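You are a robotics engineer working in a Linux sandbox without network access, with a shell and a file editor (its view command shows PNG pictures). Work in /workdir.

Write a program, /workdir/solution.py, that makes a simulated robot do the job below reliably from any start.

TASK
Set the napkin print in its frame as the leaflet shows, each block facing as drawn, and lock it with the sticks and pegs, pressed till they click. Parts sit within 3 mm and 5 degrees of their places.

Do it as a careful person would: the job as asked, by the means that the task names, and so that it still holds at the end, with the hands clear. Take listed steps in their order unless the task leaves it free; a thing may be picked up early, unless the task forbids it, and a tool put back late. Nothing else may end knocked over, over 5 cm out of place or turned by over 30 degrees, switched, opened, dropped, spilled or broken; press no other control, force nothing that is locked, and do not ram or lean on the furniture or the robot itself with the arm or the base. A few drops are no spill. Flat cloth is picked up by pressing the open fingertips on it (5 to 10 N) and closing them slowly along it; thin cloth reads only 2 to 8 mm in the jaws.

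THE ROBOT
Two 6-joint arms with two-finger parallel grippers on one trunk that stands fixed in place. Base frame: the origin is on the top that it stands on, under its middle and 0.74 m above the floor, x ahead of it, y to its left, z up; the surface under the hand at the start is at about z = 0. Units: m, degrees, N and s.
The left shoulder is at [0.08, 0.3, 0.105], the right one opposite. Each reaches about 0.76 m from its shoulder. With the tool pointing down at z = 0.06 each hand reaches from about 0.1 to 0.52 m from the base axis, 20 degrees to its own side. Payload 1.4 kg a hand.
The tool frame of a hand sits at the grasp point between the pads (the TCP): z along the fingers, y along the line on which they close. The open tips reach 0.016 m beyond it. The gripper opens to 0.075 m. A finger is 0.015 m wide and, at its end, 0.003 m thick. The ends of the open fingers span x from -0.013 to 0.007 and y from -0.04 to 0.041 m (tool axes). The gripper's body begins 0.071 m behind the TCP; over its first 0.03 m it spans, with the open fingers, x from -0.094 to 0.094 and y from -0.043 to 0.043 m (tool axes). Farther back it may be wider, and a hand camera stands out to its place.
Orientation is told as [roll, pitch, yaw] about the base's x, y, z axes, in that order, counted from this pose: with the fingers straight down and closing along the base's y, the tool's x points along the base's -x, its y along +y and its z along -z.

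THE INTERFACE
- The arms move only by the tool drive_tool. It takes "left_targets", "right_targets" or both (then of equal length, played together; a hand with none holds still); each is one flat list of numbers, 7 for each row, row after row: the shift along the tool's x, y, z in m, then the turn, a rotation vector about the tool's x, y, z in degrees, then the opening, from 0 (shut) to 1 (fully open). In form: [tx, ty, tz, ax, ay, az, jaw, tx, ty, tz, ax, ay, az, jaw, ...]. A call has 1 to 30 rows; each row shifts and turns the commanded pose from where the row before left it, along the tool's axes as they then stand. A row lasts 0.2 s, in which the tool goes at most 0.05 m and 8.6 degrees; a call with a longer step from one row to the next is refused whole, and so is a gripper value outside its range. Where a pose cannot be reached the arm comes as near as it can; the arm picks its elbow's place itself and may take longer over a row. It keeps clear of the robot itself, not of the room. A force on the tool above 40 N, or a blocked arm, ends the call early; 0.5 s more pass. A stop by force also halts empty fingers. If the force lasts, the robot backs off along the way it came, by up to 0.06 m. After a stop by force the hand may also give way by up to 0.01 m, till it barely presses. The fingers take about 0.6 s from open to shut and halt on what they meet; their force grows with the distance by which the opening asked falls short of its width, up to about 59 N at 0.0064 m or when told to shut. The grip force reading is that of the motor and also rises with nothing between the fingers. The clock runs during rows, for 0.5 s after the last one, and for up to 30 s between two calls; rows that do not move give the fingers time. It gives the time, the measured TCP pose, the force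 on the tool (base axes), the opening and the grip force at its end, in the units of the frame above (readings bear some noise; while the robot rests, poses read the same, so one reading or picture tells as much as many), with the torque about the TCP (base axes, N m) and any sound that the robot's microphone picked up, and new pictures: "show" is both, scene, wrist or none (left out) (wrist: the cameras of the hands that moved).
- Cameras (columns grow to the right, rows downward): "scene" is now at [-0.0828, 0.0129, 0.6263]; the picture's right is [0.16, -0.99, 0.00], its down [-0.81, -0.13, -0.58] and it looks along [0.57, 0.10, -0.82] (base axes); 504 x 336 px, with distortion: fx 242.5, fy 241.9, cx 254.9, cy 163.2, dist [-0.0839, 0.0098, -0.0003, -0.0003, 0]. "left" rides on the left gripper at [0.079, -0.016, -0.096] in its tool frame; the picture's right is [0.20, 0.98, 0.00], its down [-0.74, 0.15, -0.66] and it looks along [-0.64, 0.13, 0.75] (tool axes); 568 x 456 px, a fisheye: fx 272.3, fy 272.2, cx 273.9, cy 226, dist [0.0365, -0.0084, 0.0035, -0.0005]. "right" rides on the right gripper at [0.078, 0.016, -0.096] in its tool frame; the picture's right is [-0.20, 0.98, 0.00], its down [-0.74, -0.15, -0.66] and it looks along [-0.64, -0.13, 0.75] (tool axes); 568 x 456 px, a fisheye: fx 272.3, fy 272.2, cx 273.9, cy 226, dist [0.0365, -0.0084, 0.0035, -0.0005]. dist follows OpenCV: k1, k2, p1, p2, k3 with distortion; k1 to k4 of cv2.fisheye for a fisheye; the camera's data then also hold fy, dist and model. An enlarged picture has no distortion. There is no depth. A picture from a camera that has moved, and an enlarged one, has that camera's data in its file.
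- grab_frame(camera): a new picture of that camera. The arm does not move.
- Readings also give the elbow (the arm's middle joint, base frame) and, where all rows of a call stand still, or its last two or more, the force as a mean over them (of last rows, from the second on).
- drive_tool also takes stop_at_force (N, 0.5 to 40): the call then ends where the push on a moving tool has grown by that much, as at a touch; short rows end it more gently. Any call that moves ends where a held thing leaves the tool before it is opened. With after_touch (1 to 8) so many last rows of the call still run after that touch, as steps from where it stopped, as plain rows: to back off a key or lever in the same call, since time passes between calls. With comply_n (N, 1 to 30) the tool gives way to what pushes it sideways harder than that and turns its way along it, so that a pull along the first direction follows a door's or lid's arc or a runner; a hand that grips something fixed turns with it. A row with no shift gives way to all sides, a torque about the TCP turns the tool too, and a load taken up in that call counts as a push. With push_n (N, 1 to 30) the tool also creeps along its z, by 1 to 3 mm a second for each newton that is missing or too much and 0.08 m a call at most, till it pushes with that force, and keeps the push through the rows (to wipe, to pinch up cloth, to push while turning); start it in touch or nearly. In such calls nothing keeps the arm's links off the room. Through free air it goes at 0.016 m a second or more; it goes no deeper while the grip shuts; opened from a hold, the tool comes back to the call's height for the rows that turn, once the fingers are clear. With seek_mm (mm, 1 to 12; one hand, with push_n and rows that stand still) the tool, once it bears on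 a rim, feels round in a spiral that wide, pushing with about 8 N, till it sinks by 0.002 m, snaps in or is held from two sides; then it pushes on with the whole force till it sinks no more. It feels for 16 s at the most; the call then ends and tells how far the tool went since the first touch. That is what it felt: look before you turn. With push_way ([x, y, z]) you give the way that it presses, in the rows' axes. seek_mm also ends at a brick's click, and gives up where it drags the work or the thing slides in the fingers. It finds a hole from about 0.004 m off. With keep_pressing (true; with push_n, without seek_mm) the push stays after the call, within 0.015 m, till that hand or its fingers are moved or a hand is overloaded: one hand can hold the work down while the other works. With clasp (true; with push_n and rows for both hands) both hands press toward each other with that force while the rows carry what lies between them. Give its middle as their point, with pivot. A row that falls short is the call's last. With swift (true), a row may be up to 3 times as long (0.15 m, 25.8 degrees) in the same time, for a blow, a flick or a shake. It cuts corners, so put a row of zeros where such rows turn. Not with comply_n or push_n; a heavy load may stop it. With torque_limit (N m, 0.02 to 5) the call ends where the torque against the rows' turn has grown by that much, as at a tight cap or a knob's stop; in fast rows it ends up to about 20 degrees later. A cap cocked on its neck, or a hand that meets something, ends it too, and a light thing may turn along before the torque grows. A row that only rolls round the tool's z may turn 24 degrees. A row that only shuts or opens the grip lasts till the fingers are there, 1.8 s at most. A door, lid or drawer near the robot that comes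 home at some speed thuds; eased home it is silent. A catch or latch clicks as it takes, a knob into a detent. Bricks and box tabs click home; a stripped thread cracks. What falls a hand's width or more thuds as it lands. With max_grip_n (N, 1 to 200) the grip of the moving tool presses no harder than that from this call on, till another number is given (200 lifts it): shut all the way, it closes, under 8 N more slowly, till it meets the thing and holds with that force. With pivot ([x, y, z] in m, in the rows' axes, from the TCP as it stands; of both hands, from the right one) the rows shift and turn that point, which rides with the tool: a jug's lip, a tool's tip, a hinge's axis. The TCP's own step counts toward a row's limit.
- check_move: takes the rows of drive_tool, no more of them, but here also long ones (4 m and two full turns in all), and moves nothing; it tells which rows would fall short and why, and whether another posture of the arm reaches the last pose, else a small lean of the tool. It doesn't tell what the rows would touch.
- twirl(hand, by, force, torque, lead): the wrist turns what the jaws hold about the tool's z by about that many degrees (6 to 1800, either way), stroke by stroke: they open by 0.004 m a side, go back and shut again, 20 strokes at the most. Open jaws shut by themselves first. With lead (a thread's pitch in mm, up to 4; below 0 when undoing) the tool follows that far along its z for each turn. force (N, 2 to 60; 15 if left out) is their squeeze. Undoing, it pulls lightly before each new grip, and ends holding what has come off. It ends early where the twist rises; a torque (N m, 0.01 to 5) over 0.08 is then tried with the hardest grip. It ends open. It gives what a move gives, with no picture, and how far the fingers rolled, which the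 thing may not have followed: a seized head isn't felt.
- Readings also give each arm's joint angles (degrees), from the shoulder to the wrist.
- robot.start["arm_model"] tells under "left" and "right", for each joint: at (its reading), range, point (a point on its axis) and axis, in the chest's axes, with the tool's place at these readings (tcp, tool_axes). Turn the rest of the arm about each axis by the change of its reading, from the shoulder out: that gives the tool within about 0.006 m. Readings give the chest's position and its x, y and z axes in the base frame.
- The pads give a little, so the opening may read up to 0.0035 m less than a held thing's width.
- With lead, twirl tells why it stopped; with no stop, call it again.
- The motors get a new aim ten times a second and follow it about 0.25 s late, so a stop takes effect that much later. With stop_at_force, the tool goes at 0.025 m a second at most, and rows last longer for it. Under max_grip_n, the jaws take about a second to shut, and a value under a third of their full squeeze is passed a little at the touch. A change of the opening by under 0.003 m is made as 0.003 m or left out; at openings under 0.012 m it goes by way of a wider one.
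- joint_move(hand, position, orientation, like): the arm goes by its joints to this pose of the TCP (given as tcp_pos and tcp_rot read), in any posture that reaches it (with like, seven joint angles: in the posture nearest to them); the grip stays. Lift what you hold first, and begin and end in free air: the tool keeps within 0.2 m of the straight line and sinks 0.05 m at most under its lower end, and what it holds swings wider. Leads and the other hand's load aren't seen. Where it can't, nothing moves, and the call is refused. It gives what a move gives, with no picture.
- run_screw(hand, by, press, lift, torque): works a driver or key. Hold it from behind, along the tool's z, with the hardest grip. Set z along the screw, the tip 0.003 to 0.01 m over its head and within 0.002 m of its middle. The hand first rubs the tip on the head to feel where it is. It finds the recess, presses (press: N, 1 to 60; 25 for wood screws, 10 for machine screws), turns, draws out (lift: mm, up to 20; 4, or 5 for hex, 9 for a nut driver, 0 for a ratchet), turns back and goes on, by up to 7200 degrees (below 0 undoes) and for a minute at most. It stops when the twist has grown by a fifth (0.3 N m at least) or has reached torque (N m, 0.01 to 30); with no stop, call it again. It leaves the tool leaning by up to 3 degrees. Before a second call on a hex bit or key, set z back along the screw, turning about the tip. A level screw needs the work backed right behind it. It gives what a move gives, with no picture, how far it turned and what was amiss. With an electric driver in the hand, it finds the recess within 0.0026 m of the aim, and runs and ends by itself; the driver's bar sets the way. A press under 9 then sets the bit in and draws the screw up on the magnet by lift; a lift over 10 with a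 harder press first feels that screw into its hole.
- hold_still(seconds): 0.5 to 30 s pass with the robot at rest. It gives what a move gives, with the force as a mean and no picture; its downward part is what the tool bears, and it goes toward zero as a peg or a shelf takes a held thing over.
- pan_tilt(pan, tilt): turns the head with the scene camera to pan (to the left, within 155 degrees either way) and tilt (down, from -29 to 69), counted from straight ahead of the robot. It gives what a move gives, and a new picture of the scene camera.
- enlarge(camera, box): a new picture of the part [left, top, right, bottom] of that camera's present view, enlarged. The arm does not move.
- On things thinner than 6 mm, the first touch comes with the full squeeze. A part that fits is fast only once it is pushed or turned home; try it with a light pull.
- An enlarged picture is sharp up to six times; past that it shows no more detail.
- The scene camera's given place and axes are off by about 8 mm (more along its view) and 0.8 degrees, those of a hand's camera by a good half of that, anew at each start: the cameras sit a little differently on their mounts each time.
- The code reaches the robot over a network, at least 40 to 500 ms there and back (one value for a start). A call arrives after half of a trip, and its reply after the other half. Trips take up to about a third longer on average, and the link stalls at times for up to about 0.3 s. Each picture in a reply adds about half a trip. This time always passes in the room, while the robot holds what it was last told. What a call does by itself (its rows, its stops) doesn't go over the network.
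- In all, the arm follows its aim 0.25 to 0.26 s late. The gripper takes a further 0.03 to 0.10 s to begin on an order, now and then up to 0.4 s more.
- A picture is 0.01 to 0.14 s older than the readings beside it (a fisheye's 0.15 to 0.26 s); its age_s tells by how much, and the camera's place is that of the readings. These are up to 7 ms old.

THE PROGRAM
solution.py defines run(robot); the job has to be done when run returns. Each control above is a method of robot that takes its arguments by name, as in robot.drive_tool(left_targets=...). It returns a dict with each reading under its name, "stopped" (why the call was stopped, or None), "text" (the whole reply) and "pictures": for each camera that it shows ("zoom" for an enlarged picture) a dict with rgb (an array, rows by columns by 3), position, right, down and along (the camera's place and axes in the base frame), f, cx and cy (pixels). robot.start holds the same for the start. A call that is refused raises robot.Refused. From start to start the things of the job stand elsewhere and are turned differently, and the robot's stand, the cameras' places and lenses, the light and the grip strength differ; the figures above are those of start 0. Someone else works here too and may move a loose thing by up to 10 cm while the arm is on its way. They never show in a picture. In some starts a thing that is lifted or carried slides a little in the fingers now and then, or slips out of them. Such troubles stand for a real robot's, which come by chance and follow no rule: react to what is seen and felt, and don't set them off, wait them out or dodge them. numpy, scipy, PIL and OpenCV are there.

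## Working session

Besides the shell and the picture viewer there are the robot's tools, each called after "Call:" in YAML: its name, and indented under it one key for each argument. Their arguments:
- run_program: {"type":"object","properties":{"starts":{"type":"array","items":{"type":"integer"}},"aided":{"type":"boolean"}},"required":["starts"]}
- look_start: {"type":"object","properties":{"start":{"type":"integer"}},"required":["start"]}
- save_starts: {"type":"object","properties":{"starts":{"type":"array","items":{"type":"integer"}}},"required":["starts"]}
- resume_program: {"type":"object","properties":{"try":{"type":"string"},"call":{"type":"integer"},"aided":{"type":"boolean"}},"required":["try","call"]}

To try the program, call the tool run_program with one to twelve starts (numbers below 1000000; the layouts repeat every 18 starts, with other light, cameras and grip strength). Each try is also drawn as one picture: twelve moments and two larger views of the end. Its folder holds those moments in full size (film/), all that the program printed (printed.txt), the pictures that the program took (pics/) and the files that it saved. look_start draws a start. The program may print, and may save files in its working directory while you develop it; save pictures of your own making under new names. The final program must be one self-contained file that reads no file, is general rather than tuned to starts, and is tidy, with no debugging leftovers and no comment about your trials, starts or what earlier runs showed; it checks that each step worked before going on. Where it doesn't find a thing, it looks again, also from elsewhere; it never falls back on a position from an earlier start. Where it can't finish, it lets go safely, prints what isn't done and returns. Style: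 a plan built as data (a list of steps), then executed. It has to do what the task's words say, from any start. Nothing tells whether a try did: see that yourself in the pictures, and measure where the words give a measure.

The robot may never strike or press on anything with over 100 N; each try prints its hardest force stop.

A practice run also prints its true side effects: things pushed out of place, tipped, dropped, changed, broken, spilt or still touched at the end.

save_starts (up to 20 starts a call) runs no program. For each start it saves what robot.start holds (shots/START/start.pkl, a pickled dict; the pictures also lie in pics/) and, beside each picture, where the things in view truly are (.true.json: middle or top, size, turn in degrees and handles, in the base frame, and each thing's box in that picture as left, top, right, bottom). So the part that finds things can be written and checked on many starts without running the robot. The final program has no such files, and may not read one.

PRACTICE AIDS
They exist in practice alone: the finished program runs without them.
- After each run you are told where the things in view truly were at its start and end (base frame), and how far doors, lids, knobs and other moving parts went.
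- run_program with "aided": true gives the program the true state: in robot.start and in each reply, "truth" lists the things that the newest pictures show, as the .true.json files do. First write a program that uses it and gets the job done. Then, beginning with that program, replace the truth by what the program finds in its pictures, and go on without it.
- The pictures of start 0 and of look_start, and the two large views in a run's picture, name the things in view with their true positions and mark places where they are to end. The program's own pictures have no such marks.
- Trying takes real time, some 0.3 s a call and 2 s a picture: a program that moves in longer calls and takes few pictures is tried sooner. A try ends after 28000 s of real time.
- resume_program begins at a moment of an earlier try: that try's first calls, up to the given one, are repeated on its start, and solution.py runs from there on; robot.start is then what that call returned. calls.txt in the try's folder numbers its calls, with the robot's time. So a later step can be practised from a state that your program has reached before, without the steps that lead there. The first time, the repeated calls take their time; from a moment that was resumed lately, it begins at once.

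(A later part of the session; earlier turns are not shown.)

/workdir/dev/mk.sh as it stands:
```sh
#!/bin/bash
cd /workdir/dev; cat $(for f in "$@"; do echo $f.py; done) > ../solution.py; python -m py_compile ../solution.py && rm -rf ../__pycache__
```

View /workdir/runs/013_start144/film.png

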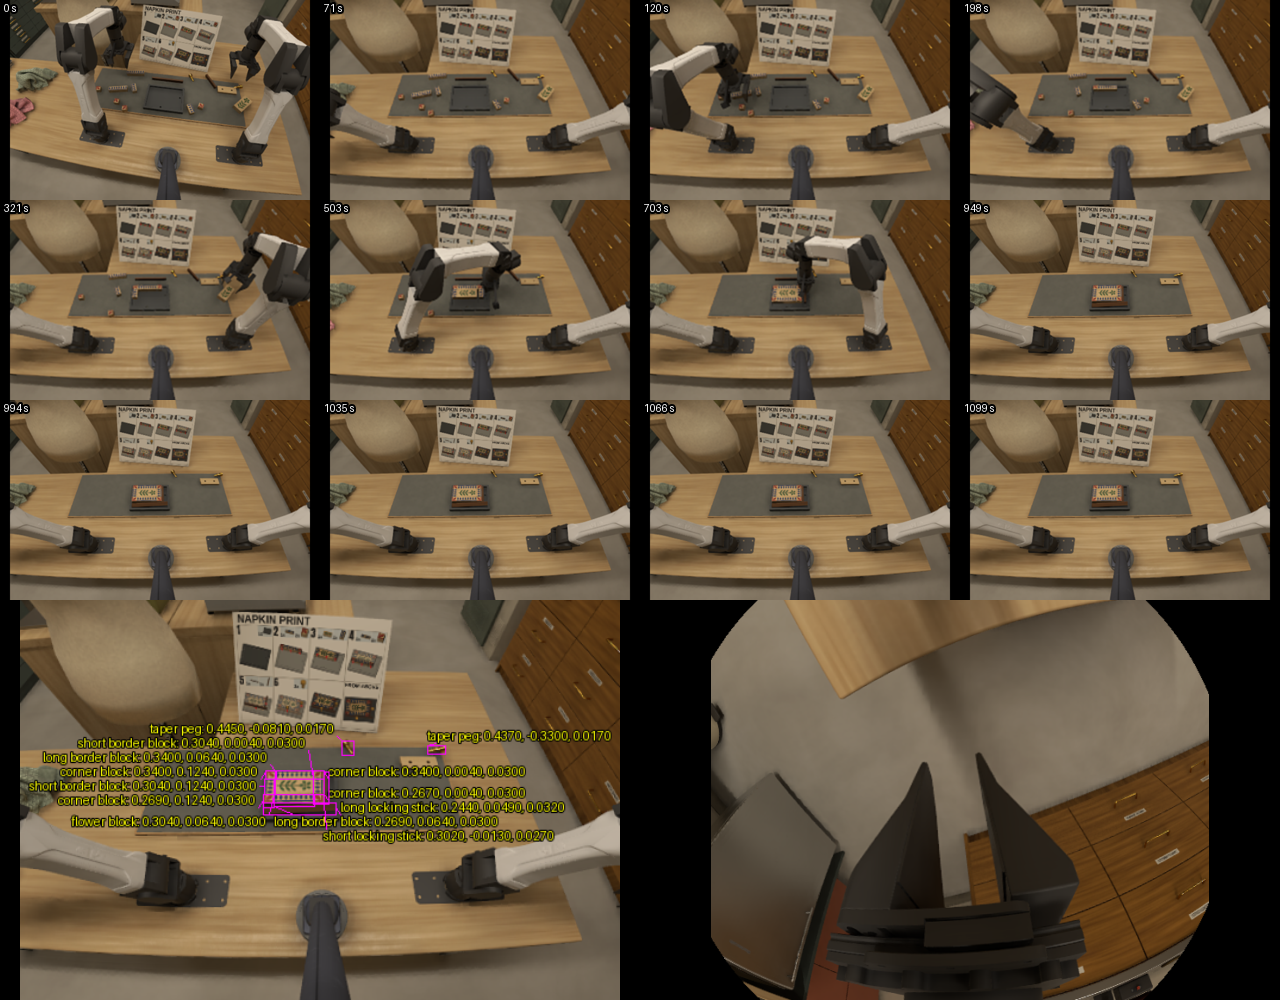

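```bash
cd /workdir/dev; wc -l k_*.py x1.py; cat b.sh; cat x1.py; cat k_geom.py k_kin.py
```

```text
   223 k_edges.py
   187 k_find.py
    97 k_geom.py
   237 k_hand.py
   421 k_job.py
    76 k_kin.py
   164 k_plan.py
    12 k_run.py
   191 k_shapes.py
    37 k_steps.py
    58 k_view.py
   217 k_world.py
    77 x1.py
  1997 total
#!/bin/bash
/workdir/dev/mk.sh k_geom k_kin k_view k_edges k_shapes k_hand k_world k_find k_plan k_steps k_job k_run "$@"


import pickle, time, traceback, os
np.set_printoptions(suppress=True,precision=1,linewidth=170)
NP=[0];LOG=open('log.txt','w');CALLS=[0]
def say(*a): print(*a,file=LOG,flush=True)
def show(W,g,name=''):
    im=cv2.resize(g.view.rgb,None,fx=2 if g.hand else 1,fy=2 if g.hand else 1,interpolation=cv2.INTER_CUBIC);back=inv(g.camera);k=2 if g.hand else 1
    items=[(s,T,(0,255,0),W.screens(g,landmarks=False)) for s,T in W.landmarks()]+[(p.shape,p.pose,(0,255,255),W.screens(g,[p])) for p in W.parts]
    for shape,T,col,sc in items:
        rows,_=visible_edges(g.view,shape,back@T,sc)
        for u in g.view.pixels(carry(back@T,rows[:,POINT])): cv2.circle(im,tuple(np.rint(((u+.5)*k-.5)*16).astype(int)),12,col,-1,cv2.LINE_AA,4)
    NP[0]+=1;cv2.imwrite(f'v{NP[0]:03d}.jpg',im[...,::-1]);return f'v{NP[0]:03d}'
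def snap(J):
    r=J.robot;J.robot=None
    for h in J.hands: h.robot=None;h.reply={k:v for k,v in h.reply.items() if k!='pictures'}
    def flat(o):
        if isinstance(o,Part): return ('Part',{**o.__dict__,'step':PLAN.index(o.step) if o.step else None})
        return o
    W=J.world
    d=dict(board=W.board,robot=[s.corners for s in W.robot],leaflet=W.leaflet.corners,parts=[flat(p) for p in W.parts],busy=J.hands.index(J.busy) if J.busy else None,
      hands=[dict(state=h.calibration.state,cover=h.calibration.cover,mount=h.mount,joints=h.joints,wanted=h.wanted,lead=h.lead,aim=h.aim,jaw=h.jaw,width=h.width) for h in J.hands],link=LINK[0])
    pickle.dump(d,open(f's{CALLS[0]:04d}.pkl','wb'));J.robot=r
    for h in J.hands: h.robot=r
LINK=[None]
class Spy:
    def __init__(s,r): s.r=r;s.start=r.start;s.Refused=r.Refused;s.keys=set(r.start);LINK[0]={k:v for k,v in r.start.items()}
    def __getattr__(s,n):
        def f(**k):
            x=getattr(s.r,n)(**k);CALLS[0]+=1
            for key in set(x)-s.keys:
                if 'mean' not in key: say('      NEW',CALLS[0],key,x[key])
            if x['stopped']: say('      STOP',CALLS[0],x['stopped'])
            return x
        return f
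def wrapf(owner,name,after):
    f=getattr(owner,name) if not isinstance(owner,dict) else owner[name]
    def g(*a,**k):
        pre=after(None,*a) 
        try: r=f(*a,**k)
        except BaseException as e: say('   !!',name,repr(e));raise
        if pre: pre(r)
        return r
    setattr(owner,name,g) if not isinstance(owner,dict) else owner.__setitem__(name,g)
def _gl(_,W,h):
    t=h.tool
    def p(g): W.last=g;say('      glance',h.side[0],CALLS[0],round(g.match,2),difference(h.tool,t))
    return p
def _ex(_,W,g,p):
    T=p.pose;return lambda m:say('    examine',p.kind,round(m,2),difference(p.pose,T),'' if p.ink_known else 'ink?',show(W,g))
def _cg(_,J,h):
    T=h.grip;return lambda m:say('    grip',round(m,2),difference(h.grip,T),'w',round(h.width,1),show(J.world,J.world.last))
def _pick(_,J,p,hop):
    T=p.pose@hop.grasp;say('  pick',p.kind,hop.hand.side,'cost',round(hop.cost,1),'at',p.pose[:3,3],'lean',round(angle(T[:3,2],-Z)),round(angle((hop.release@hop.grasp)[:3,2],-Z)),'tip',carry(T,TIP*Z)[2].round(1),'to',(inv(J.world.frame)@hop.release)[:3,3],'final' if hop.rest is None else 'stage')
def _cp(_,J,h,p,step): return lambda r:say('    misfit',step.name,J.misfit(p,step))
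def _fetch(_,J,step): snap(J);say('FETCH',step.name,'call',CALLS[0],'t',max(h.reply['time'] for h in J.hands),'cpu',round(time.process_time()))
def _push(_,J,p,*a): snap(J);say('PUSH',p.step.name,a,'call',CALLS[0])
def _fp(_,W,g,s): return lambda r:say('SURVEY',CALLS[0],'missing',dict(W.missing()),'placed',sum(p.step is not None for p in W.parts),show(W,g))
def _bear(_,h,f,post=None):
    post=h.wanted if post is None else post
    return lambda r:say('      bear',f,'tip off',carry(h.tool,TIP*Z)-carry(h.calibration.tool(post),TIP*Z),'force',h.force,h.heard)
def _ff(_,h): return lambda r:say('  fingers',round(r.match,2))
def _mv(_,h,*P):
    return lambda r:(say('      moved',difference(h.tool,P[-1])) if h.held and h.held.kind in('peg','long stick') and h.tool[2,3]<80 else None)
for o,n,a in ((World,'glance',_gl),(World,'examine',_ex),(Job,'check_grip',_cg),(Job,'pick',_pick),(Job,'check_place',_cp),(Job,'fetch',_fetch),(Job,'push',_push),(Job,'press',_push),(globals(),'find_parts',_fp),(Hand,'bear',_bear),(globals(),'find_fingers',_ff),(Hand,'move',_mv)): wrapf(o,n,a)
_run=run;RESUME=None
def restore(J):
    d=pickle.load(open(RESUME,'rb'));CALLS[0]=int(RESUME[-8:-4]);W=J.world=World(d['board']);W.robot=[Solid(c) for c in d['robot']];W.leaflet=Solid(d['leaflet'])
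    W.parts=[Part(**{**p,'step':None if p['step'] is None else PLAN[p['step']]}) for _,p in d['parts']];J.busy=None if d['busy'] is None else J.hands[d['busy']]
    for h,x in zip(J.hands,d['hands']):
        h.calibration.state,h.calibration.cover=x.pop('state'),x.pop('cover');h.__dict__.update(x)
def run(robot):
    r=Spy(robot)
    if RESUME: r.start=LINK[0]=pickle.load(open(RESUME,'rb'))['link'];Job.prepare=restore
    try: _run(r)
    except Exception: say(traceback.format_exc());raise
    print('calls',CALLS[0],'cpu',round(time.process_time()))
import collections
import contextlib
import copy
import functools
import itertools
import math
from dataclasses import dataclass, field

import cv2
import numpy as np
from scipy.spatial import ConvexHull
from scipy.spatial.transform import Rotation

# Lengths are in millimetres and angles in degrees; poses are 4 x 4 matrices.
X, Y, Z = np.eye(3)
DOWN = np.diag([-1.0, 1.0, -1.0])


def unit(v):
    v = np.asarray(v, float)
    return v / (np.linalg.norm(v, axis=-1, keepdims=True) + 1e-12)


def turn(vector):
    vector = np.asarray(vector, float)
    return Rotation.from_rotvec(vector.reshape(-1, 3), degrees=True).as_matrix().reshape(*vector.shape, 3)


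def turn_of(matrix):
    return Rotation.from_matrix(matrix[..., :3, :3]).as_rotvec(degrees=True)


def pose(at=(0, 0, 0), axes=None):
    result = np.eye(4)
    result[:3, 3] = at
    if axes is not None:
        result[:3, :3] = axes[:3, :3]
    return result


def inv(T):
    return np.linalg.inv(T)


def carry(T, points):
    """Points moved by a pose, or by each of a stack of poses."""
    shift = T[:3, 3] if T.ndim == 2 else T[..., None, :3, 3]
    return np.asarray(points, float) @ np.swapaxes(T[..., :3, :3], -1, -2) + shift


def shifted(T, by):
    return pose(T[:3, 3] + by, T)


def turned(T, vector, about=None):
    about = T[:3, 3] if about is None else about
    R = turn(vector)
    return pose(about + R @ (T[:3, 3] - about), R @ T[:3, :3])


def angle(a, b):
    return math.degrees(math.acos(np.clip(unit(a) @ unit(b), -1, 1)))


def swing(a, b):
    """The least turn that takes direction a to direction b."""
    return unit(np.cross(a, b)) * angle(a, b)


def nearest_axis(v):
    index = np.abs(v).argmax()
    return np.eye(3)[index] * np.sign(v[index])


def nearest_like(T, reference):
    """The axes that lie along those of `reference` and are nearest to those of T."""
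    return reference[:3, :3] @ np.round(reference[:3, :3].T @ T[:3, :3])


def apart(A, B):
    return np.linalg.norm(A[:3, 3] - B[:3, 3]), np.linalg.norm(turn_of(A[:3, :3] @ B[:3, :3].T))


def wrap(degrees):
    return (degrees + 180) % 360 - 180


def heading(v):
    return math.degrees(math.atan2(v[1], v[0]))


def between(A, B, millimetres, degrees):
    """Poses on the straight way from A to B, in steps no longer than given."""
    distance, rotation = apart(A, B)
    count = max(1, math.ceil(max(distance / millimetres, rotation / degrees)))
    shift, vector = B[:3, 3] - A[:3, 3], turn_of(B[:3, :3] @ A[:3, :3].T)
    return [pose(A[:3, 3] + shift * share, turn(vector * share) @ A[:3, :3]) for share in np.arange(1, count + 1) / count]


class Linkage:
    """Kinematics of one arm: a turning base, three hinges in a plane and a two-axis wrist."""

    MASSES = np.array([0, 1.3, 1.0, 0.45, 0, 0.7])

    def __init__(self, model, chest):
        self.used = used = [i for i, (low, high) in enumerate(model["range"]) if high > low]
        self.at = np.array(model["at"])[used]
        self.low, self.high = np.array(model["range"], float)[used].T
        self.points = (np.array(model["point"])[used] + chest) * 1000
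        self.axes = unit(np.array(model["axis"])[used])
        axes = Rotation.from_matrix(np.array(model["tool_axes"]).T).as_matrix()
        self.tool = pose((np.array(model["tcp"]) + chest) * 1000, axes)
        self.base = self.points[0] * [1, 1, 0]
        lines = np.column_stack([self.axes[4], -self.axes[5]])
        along = np.linalg.lstsq(lines, self.points[5] - self.points[4], rcond=None)[0]
        wrist = self.points[4] + along[0] * self.axes[4]
        self.wrist = carry(inv(self.tool), wrist)
        self.plane = heading(np.cross(self.axes[1], Z))
        flat = turn(-self.plane * Z)
        joints = (np.vstack([self.points[1:4], wrist]) - self.base) @ flat.T
        joints = joints[:, 0] + 1j * joints[:, 2]
        self.shoulder, self.links = joints[0], np.diff(joints)
        self.wrist_at = self._wrist_angles(flat @ axes)
        self.signs = np.sign([self.axes[0] @ Z, self.axes[4] @ X, self.axes[5] @ Z])
        self.middles = (self.points + np.vstack([self.points[1:], self.tool[:3, 3]])) / 2

    @staticmethod
    def _wrist_angles(R):
        R = R @ DOWN
        return np.degrees(np.stack([np.arctan2(R[..., 0, 2], R[..., 2, 2]), -np.arcsin(np.clip(R[..., 1, 2], -1, 1)),
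                                    np.arctan2(R[..., 1, 0], R[..., 1, 1])], -1))

    def frames(self, joints):
        """How each link has moved from the model's posture."""
        result, T = [], np.eye(4)
        for point, R in zip(self.points, turn(self.axes * (joints - self.at)[:, None])):
            T = T @ pose(point - R @ point, R)
            result.append(T)
        return np.array(result)

    def forward(self, joints):
        return self.frames(joints)[-1] @ self.tool

    def hinges(self, joints):
        """A point on each joint's axis, and the axis."""
        frames = self.frames(joints)
        return carry(frames, self.points[:, None])[:, 0], (frames[:, :3, :3] @ self.axes[..., None])[..., 0]

    def loads(self, joints):
        """The torque that the arm's weight puts on each joint, in N m."""
        points, axes = self.hinges(joints)
        middles = carry(self.frames(joints), self.middles[:, None])[:, 0]
        levers = np.einsum("jik,jk->ji", middles - points[:, None], np.cross(axes, Z))
        return np.triu(levers) @ self.MASSES / 100

    def inverse(self, T):
        """The joint angles for a tool pose or a stack of them; not a number out of reach."""
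        wrist = T[..., :3, :3] @ self.wrist + T[..., :3, 3] - self.base
        plane = np.degrees(np.arctan2(wrist[..., 1], wrist[..., 0]))
        angles = self._wrist_angles(turn(-plane[..., None] * Z) @ T[..., :3, :3]) - self.wrist_at
        pitch, lean, roll = np.moveaxis(angles, -1, 0)
        end = np.hypot(wrist[..., 0], wrist[..., 1]) + 1j * wrist[..., 2] - self.links[2] * np.exp(-1j * np.radians(pitch))
        span = end - self.shoulder
        upper, fore = np.abs(self.links[:2])
        cosine = (abs(span) ** 2 + upper ** 2 - fore ** 2) / (2 * upper * abs(span))
        first = upper * np.exp(1j * (np.angle(span) + np.arccos(np.clip(cosine, -1, 1))))
        a, b = -np.degrees(np.angle([first / self.links[0], (span - first) / self.links[1]]))
        change = [self.signs[0] * (plane - self.plane), a, b - a, pitch - b, self.signs[1] * lean, self.signs[2] * roll]
        return np.where(np.abs(cosine)[..., None] < 1, wrap(self.at + np.stack(change, -1)), np.nan)

    def margin(self, joints):
        """How far the nearest joint is from its limit."""
        return np.nan_to_num(np.minimum(joints - self.low, self.high - joints).min(-1), nan=-90.0)
```

```bash
cd /workdir/dev; cat k_hand.py k_world.py
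```

```text
class Trouble(Exception):
    """A step did not go as planned."""


class Defeat(Exception):
    """The job cannot be finished."""


# A finger's cross sections from its tip back: z, the x of its slanted edge, and its inner and outer y.
FINGER = ((17, -6, 0, 2.8), (-11, -31, 1, 7.7), (-45, -68, 2, 22), (-71, -94, 2, 8))
FINGER_FRONT, TIP, WIDE_OPEN = 6.5, 17.0, 75.0
HAND_BODY = [box((-94, -43, -150), (6, 43, -71)), box((-100, -56, -230), (12, 56, -150)), box((6, -40, -130), (95, 40, -82))]


@functools.cache
def finger_solids(opening):
    return [Solid([(x, side * (opening / 2 + y), z) for z, back, *ys in pair for x in (back, FINGER_FRONT) for y in ys])
            for side in (1, -1) for pair in zip(FINGER, FINGER[1:])]


@functools.cache
def gripper_points(opening):
    """Points all over the gripper, to test it for room."""
    points = []
    for z in (TIP, 13, 8, 3, -3, -11, -20, -32, -45, -58):
        back, *ys = (np.interp(-z, [-row[0] for row in FINGER], [row[i] for row in FINGER]) for i in (1, 2, 3))
        xs = np.linspace(back, FINGER_FRONT, min(6, math.ceil((FINGER_FRONT - back) / 6) + 1))
        points += [(x, side * (opening / 2 + y), z) for x in xs for y in ys for side in (1, -1)]
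    for solid in HAND_BODY:
        grid = np.linspace(solid.corners.min(0), solid.corners.max(0), 4).T
        points += [p for p in itertools.product(*grid) if solid.distance(np.array(p)) > -1]
    return np.array(points)


def finger_outline(opening):
    rows = []
    for out in (Y, -Y):
        def line(start, end, side, facing, weight, count):
            a, b = (np.array([x, out[1] * (opening / 2 + y), z]) for x, y, z in (start, end))
            rows.append(edge(a, b, side, facing, BRIGHTER, weight, np.linalg.norm(b - a) / count))

        line((6.5, -0.1, 14), (6.5, 2.1, -35), -out, [out], 1, 16)
        line((5.6, 3.2, 14), (5.6, 7.6, -10.8), out, [-out], 1, 8)
        line((5.6, 7.6, -10.8), (5.8, 21.8, -45), out, [-out], 1, 8)
        line((-8.3, -0.1, 14), (-34, 1.15, -14), -out, [-out], 1, 8)
        line((4.5, -0.1, 16), (-5.3, -0.1, 16), -out, [-out], 0.7, 8)
        line((5.9, 0.6, 16), (5.9, 2.2, 16), Z, (), 3, 3)
    return Shape(rows, finger_solids(opening)[:1])


class Calibration:
    """Where an arm's tool truly is for given joint readings, as a Kalman filter.

    The unknowns, six of each: the joints' offsets, their sag under load, their play, and the pose of the arm's base.
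    """

    PLAY = np.array([0.25, 0.12, 0.12, 0.15, 0.2, 0.25])

    def __init__(self, linkage):
        self.linkage, self.state = linkage, np.zeros(24)
        self.cover = np.diag(np.concatenate([[3.0] * 6, [0.3] * 6, self.PLAY, [10.0, 10.0, 5.0], [1.0] * 3]) ** 2)

    def base(self):
        return nudged(pose(self.linkage.base), self.state[18:]) @ pose(-self.linkage.base)

    def true_joints(self, joints):
        offset, sag, play = self.state[:18].reshape(3, 6)
        return joints + offset + sag * self.linkage.loads(joints) + play

    def tool(self, joints):
        return self.base() @ self.linkage.forward(self.true_joints(joints))

    def joints_for(self, T, near):
        """The readings that put the tool at T; they are exact for postures like `near`."""
        return self.linkage.inverse(inv(self.base()) @ T) - (self.true_joints(near) - near)

    def slopes(self, joints):
        points, axes = self.linkage.hinges(self.true_joints(joints))
        base, tip = self.base(), self.tool(joints)[:3, 3]
        points, axes = carry(base, np.vstack([points, [self.linkage.base] * 3])), np.vstack([axes @ base[:3, :3].T, X, Y, Z])
        turns = np.column_stack([np.radians(np.cross(axes, tip - points)), axes]).T
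        own = turns[:, :6]
        return np.column_stack([own, own * self.linkage.loads(joints), own, np.eye(6)[:, :3], turns[:, 6:]])

    def moved(self, travel):
        kept = np.ones(24)
        kept[12:18] = np.exp(-np.abs(travel) / 3 - 0.05)
        self.state *= kept
        self.cover *= np.outer(kept, kept)
        self.cover[12:18, 12:18] += np.diag(self.PLAY ** 2 * (1 - kept[12:18] ** 2))

    def doubt(self, joints):
        """The covariance of the tool's pose as one picture would tell it."""
        slopes = self.slopes(joints)
        return slopes @ self.cover @ slopes.T + inv(spread(0.15, 0.08))

    def learn(self, joints, seen, information):
        """Takes in the tool's pose as seen; `information` is what the picture added to `doubt`."""
        before = self.state.copy()
        for _ in range(3):
            slopes, doubt = self.slopes(joints), self.doubt(joints)
            gain = self.cover @ slopes.T @ inv(doubt)
            self.state = before + gain @ (difference(seen, self.tool(joints)) + slopes @ (self.state - before))
        self.cover -= gain @ (doubt - inv(inv(doubt) + information)) @ gain.T
        self.cover = (self.cover + self.cover.T) / 2


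class Hand:
    """One arm with its gripper and camera. It is told true poses, and corrects for its errors and its friction."""

    STICTION = np.array([0.17, 0.33, 0.28, 0.25, 0.2, 0.25])
    TREMOR = np.outer([0.8, -0.68, 0.56, -0.44, 0.32, -0.2, 0.1, 0], [0.55, 1, 1, 1, 0.7, 0.8])
    STIFFNESS = np.array([1.4, 1.4, 1.4, 0.18, 0.18, 0.18])

    def __init__(self, robot, side):
        self.robot, self.side = robot, side
        self.linkage = Linkage(robot.start["arm_model"][side], np.array(robot.start["chest position"]))
        self.calibration = Calibration(self.linkage)
        self.joints, self.heard = self.linkage.at, ""
        self.note(robot.start)
        self.mount = inv(self.linkage.forward(self.joints)) @ View(robot.start["pictures"][side]).pose
        self.jaw, self.held, self.grip, self.taken_at = WIDE_OPEN, None, None, None
        self.forget_aim()

    def note(self, reply):
        axes = Rotation.from_euler("xyz", reply[f"{self.side}_tcp_rot"], degrees=True).as_matrix() @ DOWN
        joints = self.linkage.inverse(pose(np.array(reply[f"{self.side}_tcp_pos"]) * 1000, axes))
        if np.isnan(joints).any():
            joints = np.array(reply[f"{self.side}_joint angles"])[self.linkage.used]
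        self.calibration.moved(joints - self.joints)
        self.joints, self.width = joints, reply[f"{self.side}_width"] * 1000
        self.force = np.array(reply.get(f"{self.side}_mean force", reply[f"{self.side}_force"]))
        self.reply = reply
        self.heard += str(reply.get("sound", ""))

    def forget_aim(self):
        self.wanted, self.lead = self.joints, np.zeros(6)
        self.aim = self.linkage.forward(self.joints)

    @property
    def tool(self):
        return self.calibration.tool(self.joints)

    @property
    def goal(self):
        """Where the tool was last told to be."""
        return self.calibration.tool(self.wanted)

    def posture(self, T):
        """The joint readings for a pose; the tool points farther outward where the reach asks for it."""
        outward = np.cross(unit((T[:3, 3] - self.linkage.base) * [1, 1, 0]), Z)
        for lean in range(90):
            leaning = turned(T, lean * outward)
            joints = self.calibration.joints_for(leaning, self.joints)
            if joints[3] < self.linkage.high[3] - 2:
                joints = self.calibration.joints_for(leaning, joints)
                return np.clip(joints, self.linkage.low + 1.5, self.linkage.high - 1.5)
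        raise Trouble("a pose is out of reach")

    def play(self, postures, tremble=False, **options):
        """Moves through postures, one a row.

        Each aim leads its posture by the joints' friction. A fading tremor at the end shakes that friction out.
        """
        aims = []
        for joints in postures:
            self.lead = np.clip(self.lead + 4 * (joints - self.wanted), -self.STICTION, self.STICTION)
            self.wanted = joints
            aims.append(joints + self.lead)
        if tremble:
            aims += list(self.wanted + self.TREMOR)
        for first in range(0, len(aims), 30):
            rows = []
            for aim in map(self.linkage.forward, aims[first:first + 30]):
                step, self.aim = inv(self.aim) @ aim, aim
                rows += [*step[:3, 3] / 1000, *turn_of(step), self.jaw / WIDE_OPEN]
            self.note(self.robot.drive_tool(**{f"{self.side}_targets": [float(v) for v in rows]}, **options))
            if self.reply["stopped"]:
                self.forget_aim()
                raise Trouble(f"the {self.side} arm was stopped: {self.reply['stopped']}")
        if tremble:
            self.forget_aim()

    def swing_to(self, start, end, millimetres=30.0):
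        """Postures on the way from one to another by the joints."""
        poses = [self.linkage.forward(start + (end - start) * share) for share in np.linspace(0, 1, 9)]
        distance, rotation = np.max([apart(A, B) for A, B in zip(poses, poses[1:])], 0) * 8
        count = max(1, math.ceil(max(distance / millimetres, rotation / 6.5)))
        return list(np.linspace(start, end, count + 1)[1:])

    def way(self, start, end, millimetres):
        """Postures on the straight line from one pose to another."""
        postures = [self.posture(start)]
        for T in between(start, end, 0.95 * millimetres, 6):
            postures += self.swing_to(postures[-1], self.posture(T), millimetres)
        return postures[1:]

    def tucked(self, joints):
        """A posture with the same heading and roll in which the arm is drawn in and the hand is high."""
        home = self.posture(pose(self.linkage.base + (190, 0, 130), DOWN))
        return np.array([joints[0], *home[1:5], joints[5]])

    def move(self, *poses, step=12.0, **options):
        poses = [self.goal, *poses]
        self.play([joints for A, B in zip(poses, poses[1:]) for joints in self.way(A, B, step)], **options)

    def settle(self, T, within=0.8, step=8.0):
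        """Brings the tool to T in free air, by what the joints read."""
        target = self.calibration.tool(self.posture(T))
        for _ in range(3):
            self.move(T, step=step, tremble=True)
            if max(apart(self.tool, target)) < within:
                return
        if apart(self.tool, target)[0] > 3:
            raise Trouble(f"something is in the way of the {self.side} hand")

    def bear(self, force, posture=None):
        """Presses with a force at the fingertips: the joints' aims go as far beyond a posture as their softness asks."""
        posture = self.wanted if posture is None else posture
        points, axes = self.linkage.hinges(posture)
        levers = carry(self.linkage.forward(posture), TIP * Z) - points
        aim = posture + np.cross(axes, levers) @ force / 1000 / self.STIFFNESS
        self.play(self.swing_to(self.wanted, aim, 4) + [aim] * 3)

    def open(self, millimetres, **options):
        self.jaw = float(np.clip(millimetres, 0, WIDE_OPEN))
        self.play([self.wanted], **options)

    def picture(self, box=None):
        if box is None:
            return View(self.robot.grab_frame(camera=self.side)["pictures"][self.side])
        return View(self.robot.enlarge(camera=self.side, box=[round(v) for v in box])["pictures"]["zoom"])

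    def solids(self):
        return [solid.moved(self.tool) for solid in finger_solids(round(self.width)) + HAND_BODY]


SEEN = 0.52


@dataclass(eq=False)
class Part:
    """A block, stick or peg; `step` is set once it is in the frame.

    `variants` holds the turns that leave a block's outline as it is, each with the evidence that its ink lies so.
    """
    kind: str
    pose: np.ndarray
    step: "Step" = None
    variants: list = None
    looks: int = 0
    pushes: int = 0
    locked: bool = False

    @property
    def shape(self):
        return SHAPES[self.kind]

    @property
    def ink_known(self):
        return all(R[2, 2] > 0.5 or score < -8 for R, score in self.variants or ())

    def solids(self):
        return [solid.moved(self.pose) for solid in self.shape.solids]


@dataclass
class Glance:
    """A picture with the true pose of its camera."""
    view: View
    camera: np.ndarray
    hand: Hand = None
    match: float = 0.0


class World:
    """What is known of the board and the things on it."""

    def __init__(self, board):
        self.board, self.frame = board, board @ FRAME_ON_BOARD
        self.parts, self.robot, self.leaflet = [], ROBOT_STAND, None
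        self.tops = [box((-300, -900, -30), (900, 900, 0))] + [solid.moved(T) for shape, T in self.landmarks() for solid in shape.solids]

    def landmarks(self):
        return [(BOARD, self.board), (FRAME, self.frame)]

    def obstacles(self, but=None):
        return self.tops + self.robot + [self.leaflet, DRESS_FORM.moved(self.board)] + self.part_solids(but)

    def part_solids(self, but=None):
        return [solid for part in self.parts if part is not but for solid in part.solids()]

    def part_for(self, step):
        return next((part for part in self.parts if part.step is step), None)

    def missing(self):
        return collections.Counter(step.kind for step in PLAN) - collections.Counter(part.kind for part in self.parts)

    def within_bounds(self, points):
        """Whether points of the table's plane lie where a part may be."""
        x, y, _ = np.moveaxis(carry(inv(self.board), points), -1, 0)
        result = (points[..., 0] > 50) & (np.abs(y) < BOARD_HALF[1] + 160) & (x < BOARD_HALF[0] + np.where(y > 235, 30, 110))
        for solid in [*self.robot, self.leaflet]:
            result[result] = solid.distance(points[result] + Z) > 0
        return result

    def dropped(self, part, T, way):
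        """T moved along a downward direction to the lowest place at which the part is not sunk into anything."""
        shifts = np.outer(np.arange(30, -36, -0.75), way / -way[2])
        room = clearance(carry(T, part.shape.skin) + shifts[:, None], self.tops + self.part_solids(part), 1.0)
        T = shifted(T, shifts[np.argmax(room > -1.5)])
        return shifted(T, 1.2 * way / way[2])

    def in_frame(self, point):
        return bool(np.all(np.abs(carry(inv(self.frame), point)[:2]) < FRAME_INNER))

    def ground(self, point):
        """The height of the top under a point."""
        on_board = carry(inv(self.board), point)[:2]
        if self.in_frame(point):
            return BOARD_TOP + FLOOR
        if np.all((on_board > RACK_LOW[:2]) & (on_board < RACK_HIGH[:2])):
            return RACK_HIGH[2]
        return BOARD_TOP if np.all(np.abs(on_board) < BOARD_HALF) else 0.0

    def rested(self, kind, T):
        """The nearest pose in which a part lies plainly on the top under it."""
        if kind == "peg":
            return pose((*T[:2, 3], self.ground(T[:3, 3])), turn(heading(T[:3, 2]) * Z)) @ PEG_LYING
        face = nearest_axis(T[2, :3])
        height = self.ground(T[:3, 3]) + abs(SHAPES[kind].half @ face)
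        return pose((*T[:2, 3], height), turn(swing(T[:3, :3] @ face, Z)) @ T[:3, :3])

    def screens(self, glance, but=(), landmarks=True):
        """The solids, in a camera's axes, that may hide something from it."""
        hand, back = glance.hand, inv(glance.camera)
        if hand and hand.held:
            hand.held.pose = glance.camera @ inv(hand.mount) @ hand.grip
        result = [(solid.moved(back), 0.5) for part in self.parts if part not in but for solid in part.solids()]
        if landmarks:
            result += [(solid.moved(back @ T), -0.5) for shape, T in self.landmarks() for solid in shape.solids]
        if hand:
            result += [(solid.moved(inv(hand.mount)), 0.8) for solid in finger_solids(round(hand.width))]
        return result

    def glance(self, hand):
        """Takes a picture with a hand's camera and corrects the arm by the board and the frame in it."""
        glance = Glance(hand.picture(), hand.tool @ hand.mount, hand)
        view, tool, screens = glance.view, hand.tool, self.screens(glance, landmarks=False)
        origin = pose(tool[:3, 3])
        group = Group([(shape, inv(origin) @ T) for shape, T in self.landmarks()])
        expected = inv(glance.camera) @ origin
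        axes = np.kron(np.eye(2), glance.camera[:3, :3])
        doubt = hand.calibration.doubt(hand.joints)
        prior = axes.T @ inv(doubt) @ axes
        found = fit(view, group, expected, prior, screens, (8, 4, 3))
        if found.match < 0.55 or np.trace(doubt[:3, :3]) > 25:
            start = slide_to_edges(view, group, expected, screens, 51)
            found = max(found, fit(view, group, start, prior, screens, (12, 8, 5, 3), expected), key=lambda s: s.match)
        if found.match > 0.45:
            seen = origin @ inv(found.pose) @ inv(hand.mount)
            hand.calibration.learn(hand.joints, seen, axes @ found.information @ axes.T)
            glance.camera, glance.match = hand.tool @ hand.mount, found.match
        return glance

    def locate(self, glance, part, T, millimetres, degrees, reaches=(10, 5, 3), axes=np.eye(3), anchor=None):
        """Fits a part in a picture, starting from the pose T, which may be off by so much along and about `axes`."""
        back = inv(glance.camera)
        found = fit(glance.view, part.shape, back @ T, spread(millimetres, degrees, back[:3, :3] @ axes),
                    self.screens(glance, [part]), reaches, None if anchor is None else back @ anchor)
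        found.pose = glance.camera @ found.pose
        return found

    def levelled(self, glance, part, found):
        """A sighting, or in its stead one of the part lying plainly on a top where that is as likely."""
        found.pose = tidied(part.kind, found.pose)
        flat = self.rested(part.kind, found.pose)
        even = len({self.ground(corner) for corner in carry(flat, part.shape.corners * 1.1)}) == 1
        if angle(flat[2, :3], found.pose[2, :3]) < 12:
            flat = self.dropped(part, pose(found.pose[:3, 3], flat), found.pose[:3, 3] - glance.camera[:3, 3])
            if abs(self.rested(part.kind, flat)[2, 3] - flat[2, 3]) < 1.5:
                resting = self.locate(glance, part, self.rested(part.kind, flat), (4, 4, 0.3), (0.2, 0.2, 6), (4, 3))
                if resting.match > found.match - (0.15 if even else 0.05):
                    return Sighting(tidied(part.kind, resting.pose), max(resting.match, found.match), resting.count)
        if even and part.kind != "peg":
            found.match -= 0.1
        return found

    def size_up(self, glance, part, T):
        """Fits a part of which only a rough pose is known, and sets it on what lies under it."""
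        sight = T[:3, 3] - glance.camera[:3, 3]
        found = self.locate(glance, part, self.dropped(part, T, sight), (8, 8, 2), 8, (6, 4, 3))
        found = self.locate(glance, part, self.dropped(part, tidied(part.kind, found.pose), sight), (8, 8, 0.5), 8, (3,))
        return self.levelled(glance, part, found)

    def still_there(self, glance, part):
        found = self.locate(glance, part, part.pose, (2, 2, 0.5), (1, 1, 3), (4, 3))
        return found.match > 0.62 and max(apart(found.pose, part.pose)) < 4

    def examine(self, glance, part):
        """Looks for a part at and around its last known pose; returns how well it was seen."""
        found = self.levelled(glance, part, self.locate(glance, part, part.pose, (3, 3, 1.5), (3, 3, 5)))
        if found.match < 0.72:
            search = Search(glance)
            rows, columns = np.indices(glance.view.valid.shape)
            near = np.linalg.norm(search.at_height(np.dstack([columns, rows]), part.pose[2, 3]) - part.pose[:3, 3], axis=-1) < 16
            lift = (self.ground(part.pose[:3, 3]) - BOARD_TOP) * Z
            for T in search.peaks(part.shape, [[shifted(T, lift) for T in poses] for poses in lying_poses(part.kind)], near, 6):
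                other = self.size_up(glance, part, T)
                if other.evidence > found.evidence + 4:
                    found, part.variants = other, None
        if found.match > SEEN:
            part.pose = found.pose
            self.orient(glance, part)
        return found.match

    def orient(self, glance, part):
        """Weighs anew on which face of a block the ink is, and how it is turned there."""
        if not isinstance(part.shape, Block):
            return
        half = part.shape.half
        variants = part.variants or [(R, 0) for R in Rotation.create_group("O").as_matrix() if np.allclose(np.abs(R) @ half, half, atol=1)]
        sightings = [self.locate(glance, part, part.pose @ pose(axes=R), (1, 1, 0.3), 1, (3,)) for R, _ in variants]
        scores = np.array([max(score, -16) + found.evidence for (_, score), found in zip(variants, sightings)])
        leanings = [2 * (np.trace(R) > 2) - 5 * (found.pose[2, 2] < -0.7) for (R, _), found in zip(variants, sightings)]
        best = np.argmax(scores + leanings)
        if np.trace(variants[best][0]) < 2:
            part.pose = sightings[best].pose
        part.variants = [(variants[best][0].T @ R, score - scores[best]) for (R, _), score in zip(variants, scores)]


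def face_up(face):
    return turn(180 * X if face[2] < -0.9 else swing(face, Z))


def tidied(kind, T):
    """Of the poses in which a part looks the same, the one by which it is known."""
    if kind == "peg":
        return pose(T[:3, 3], turn(heading(T[:3, 2]) * Z) @ turn(angle(T[:3, 2], Z) * Y))
    if "stick" in kind and T[2, 2] < -0.7:
        return T @ pose(axes=turn(180 * X))
    return T


def find_fingers(hand):
    """Measures where a hand's camera sits, from its open fingers in its picture."""
    nominal, outline = inv(hand.mount), finger_outline(round(hand.width))
    whole = hand.picture()
    start = pose(slide_to_edges(whole, outline, nominal, reach=18, spins=(0,))[:3, 3], nominal)
    middle = whole.pixels(carry(nominal, (0, 0, -4)))
    found = fit(hand.picture([*middle - 105, *middle + 105]), outline, start, spread(4, 0.4), (), (12, 8, 5, 3), nominal)
    return Sighting(inv(found.pose), found.match)
```

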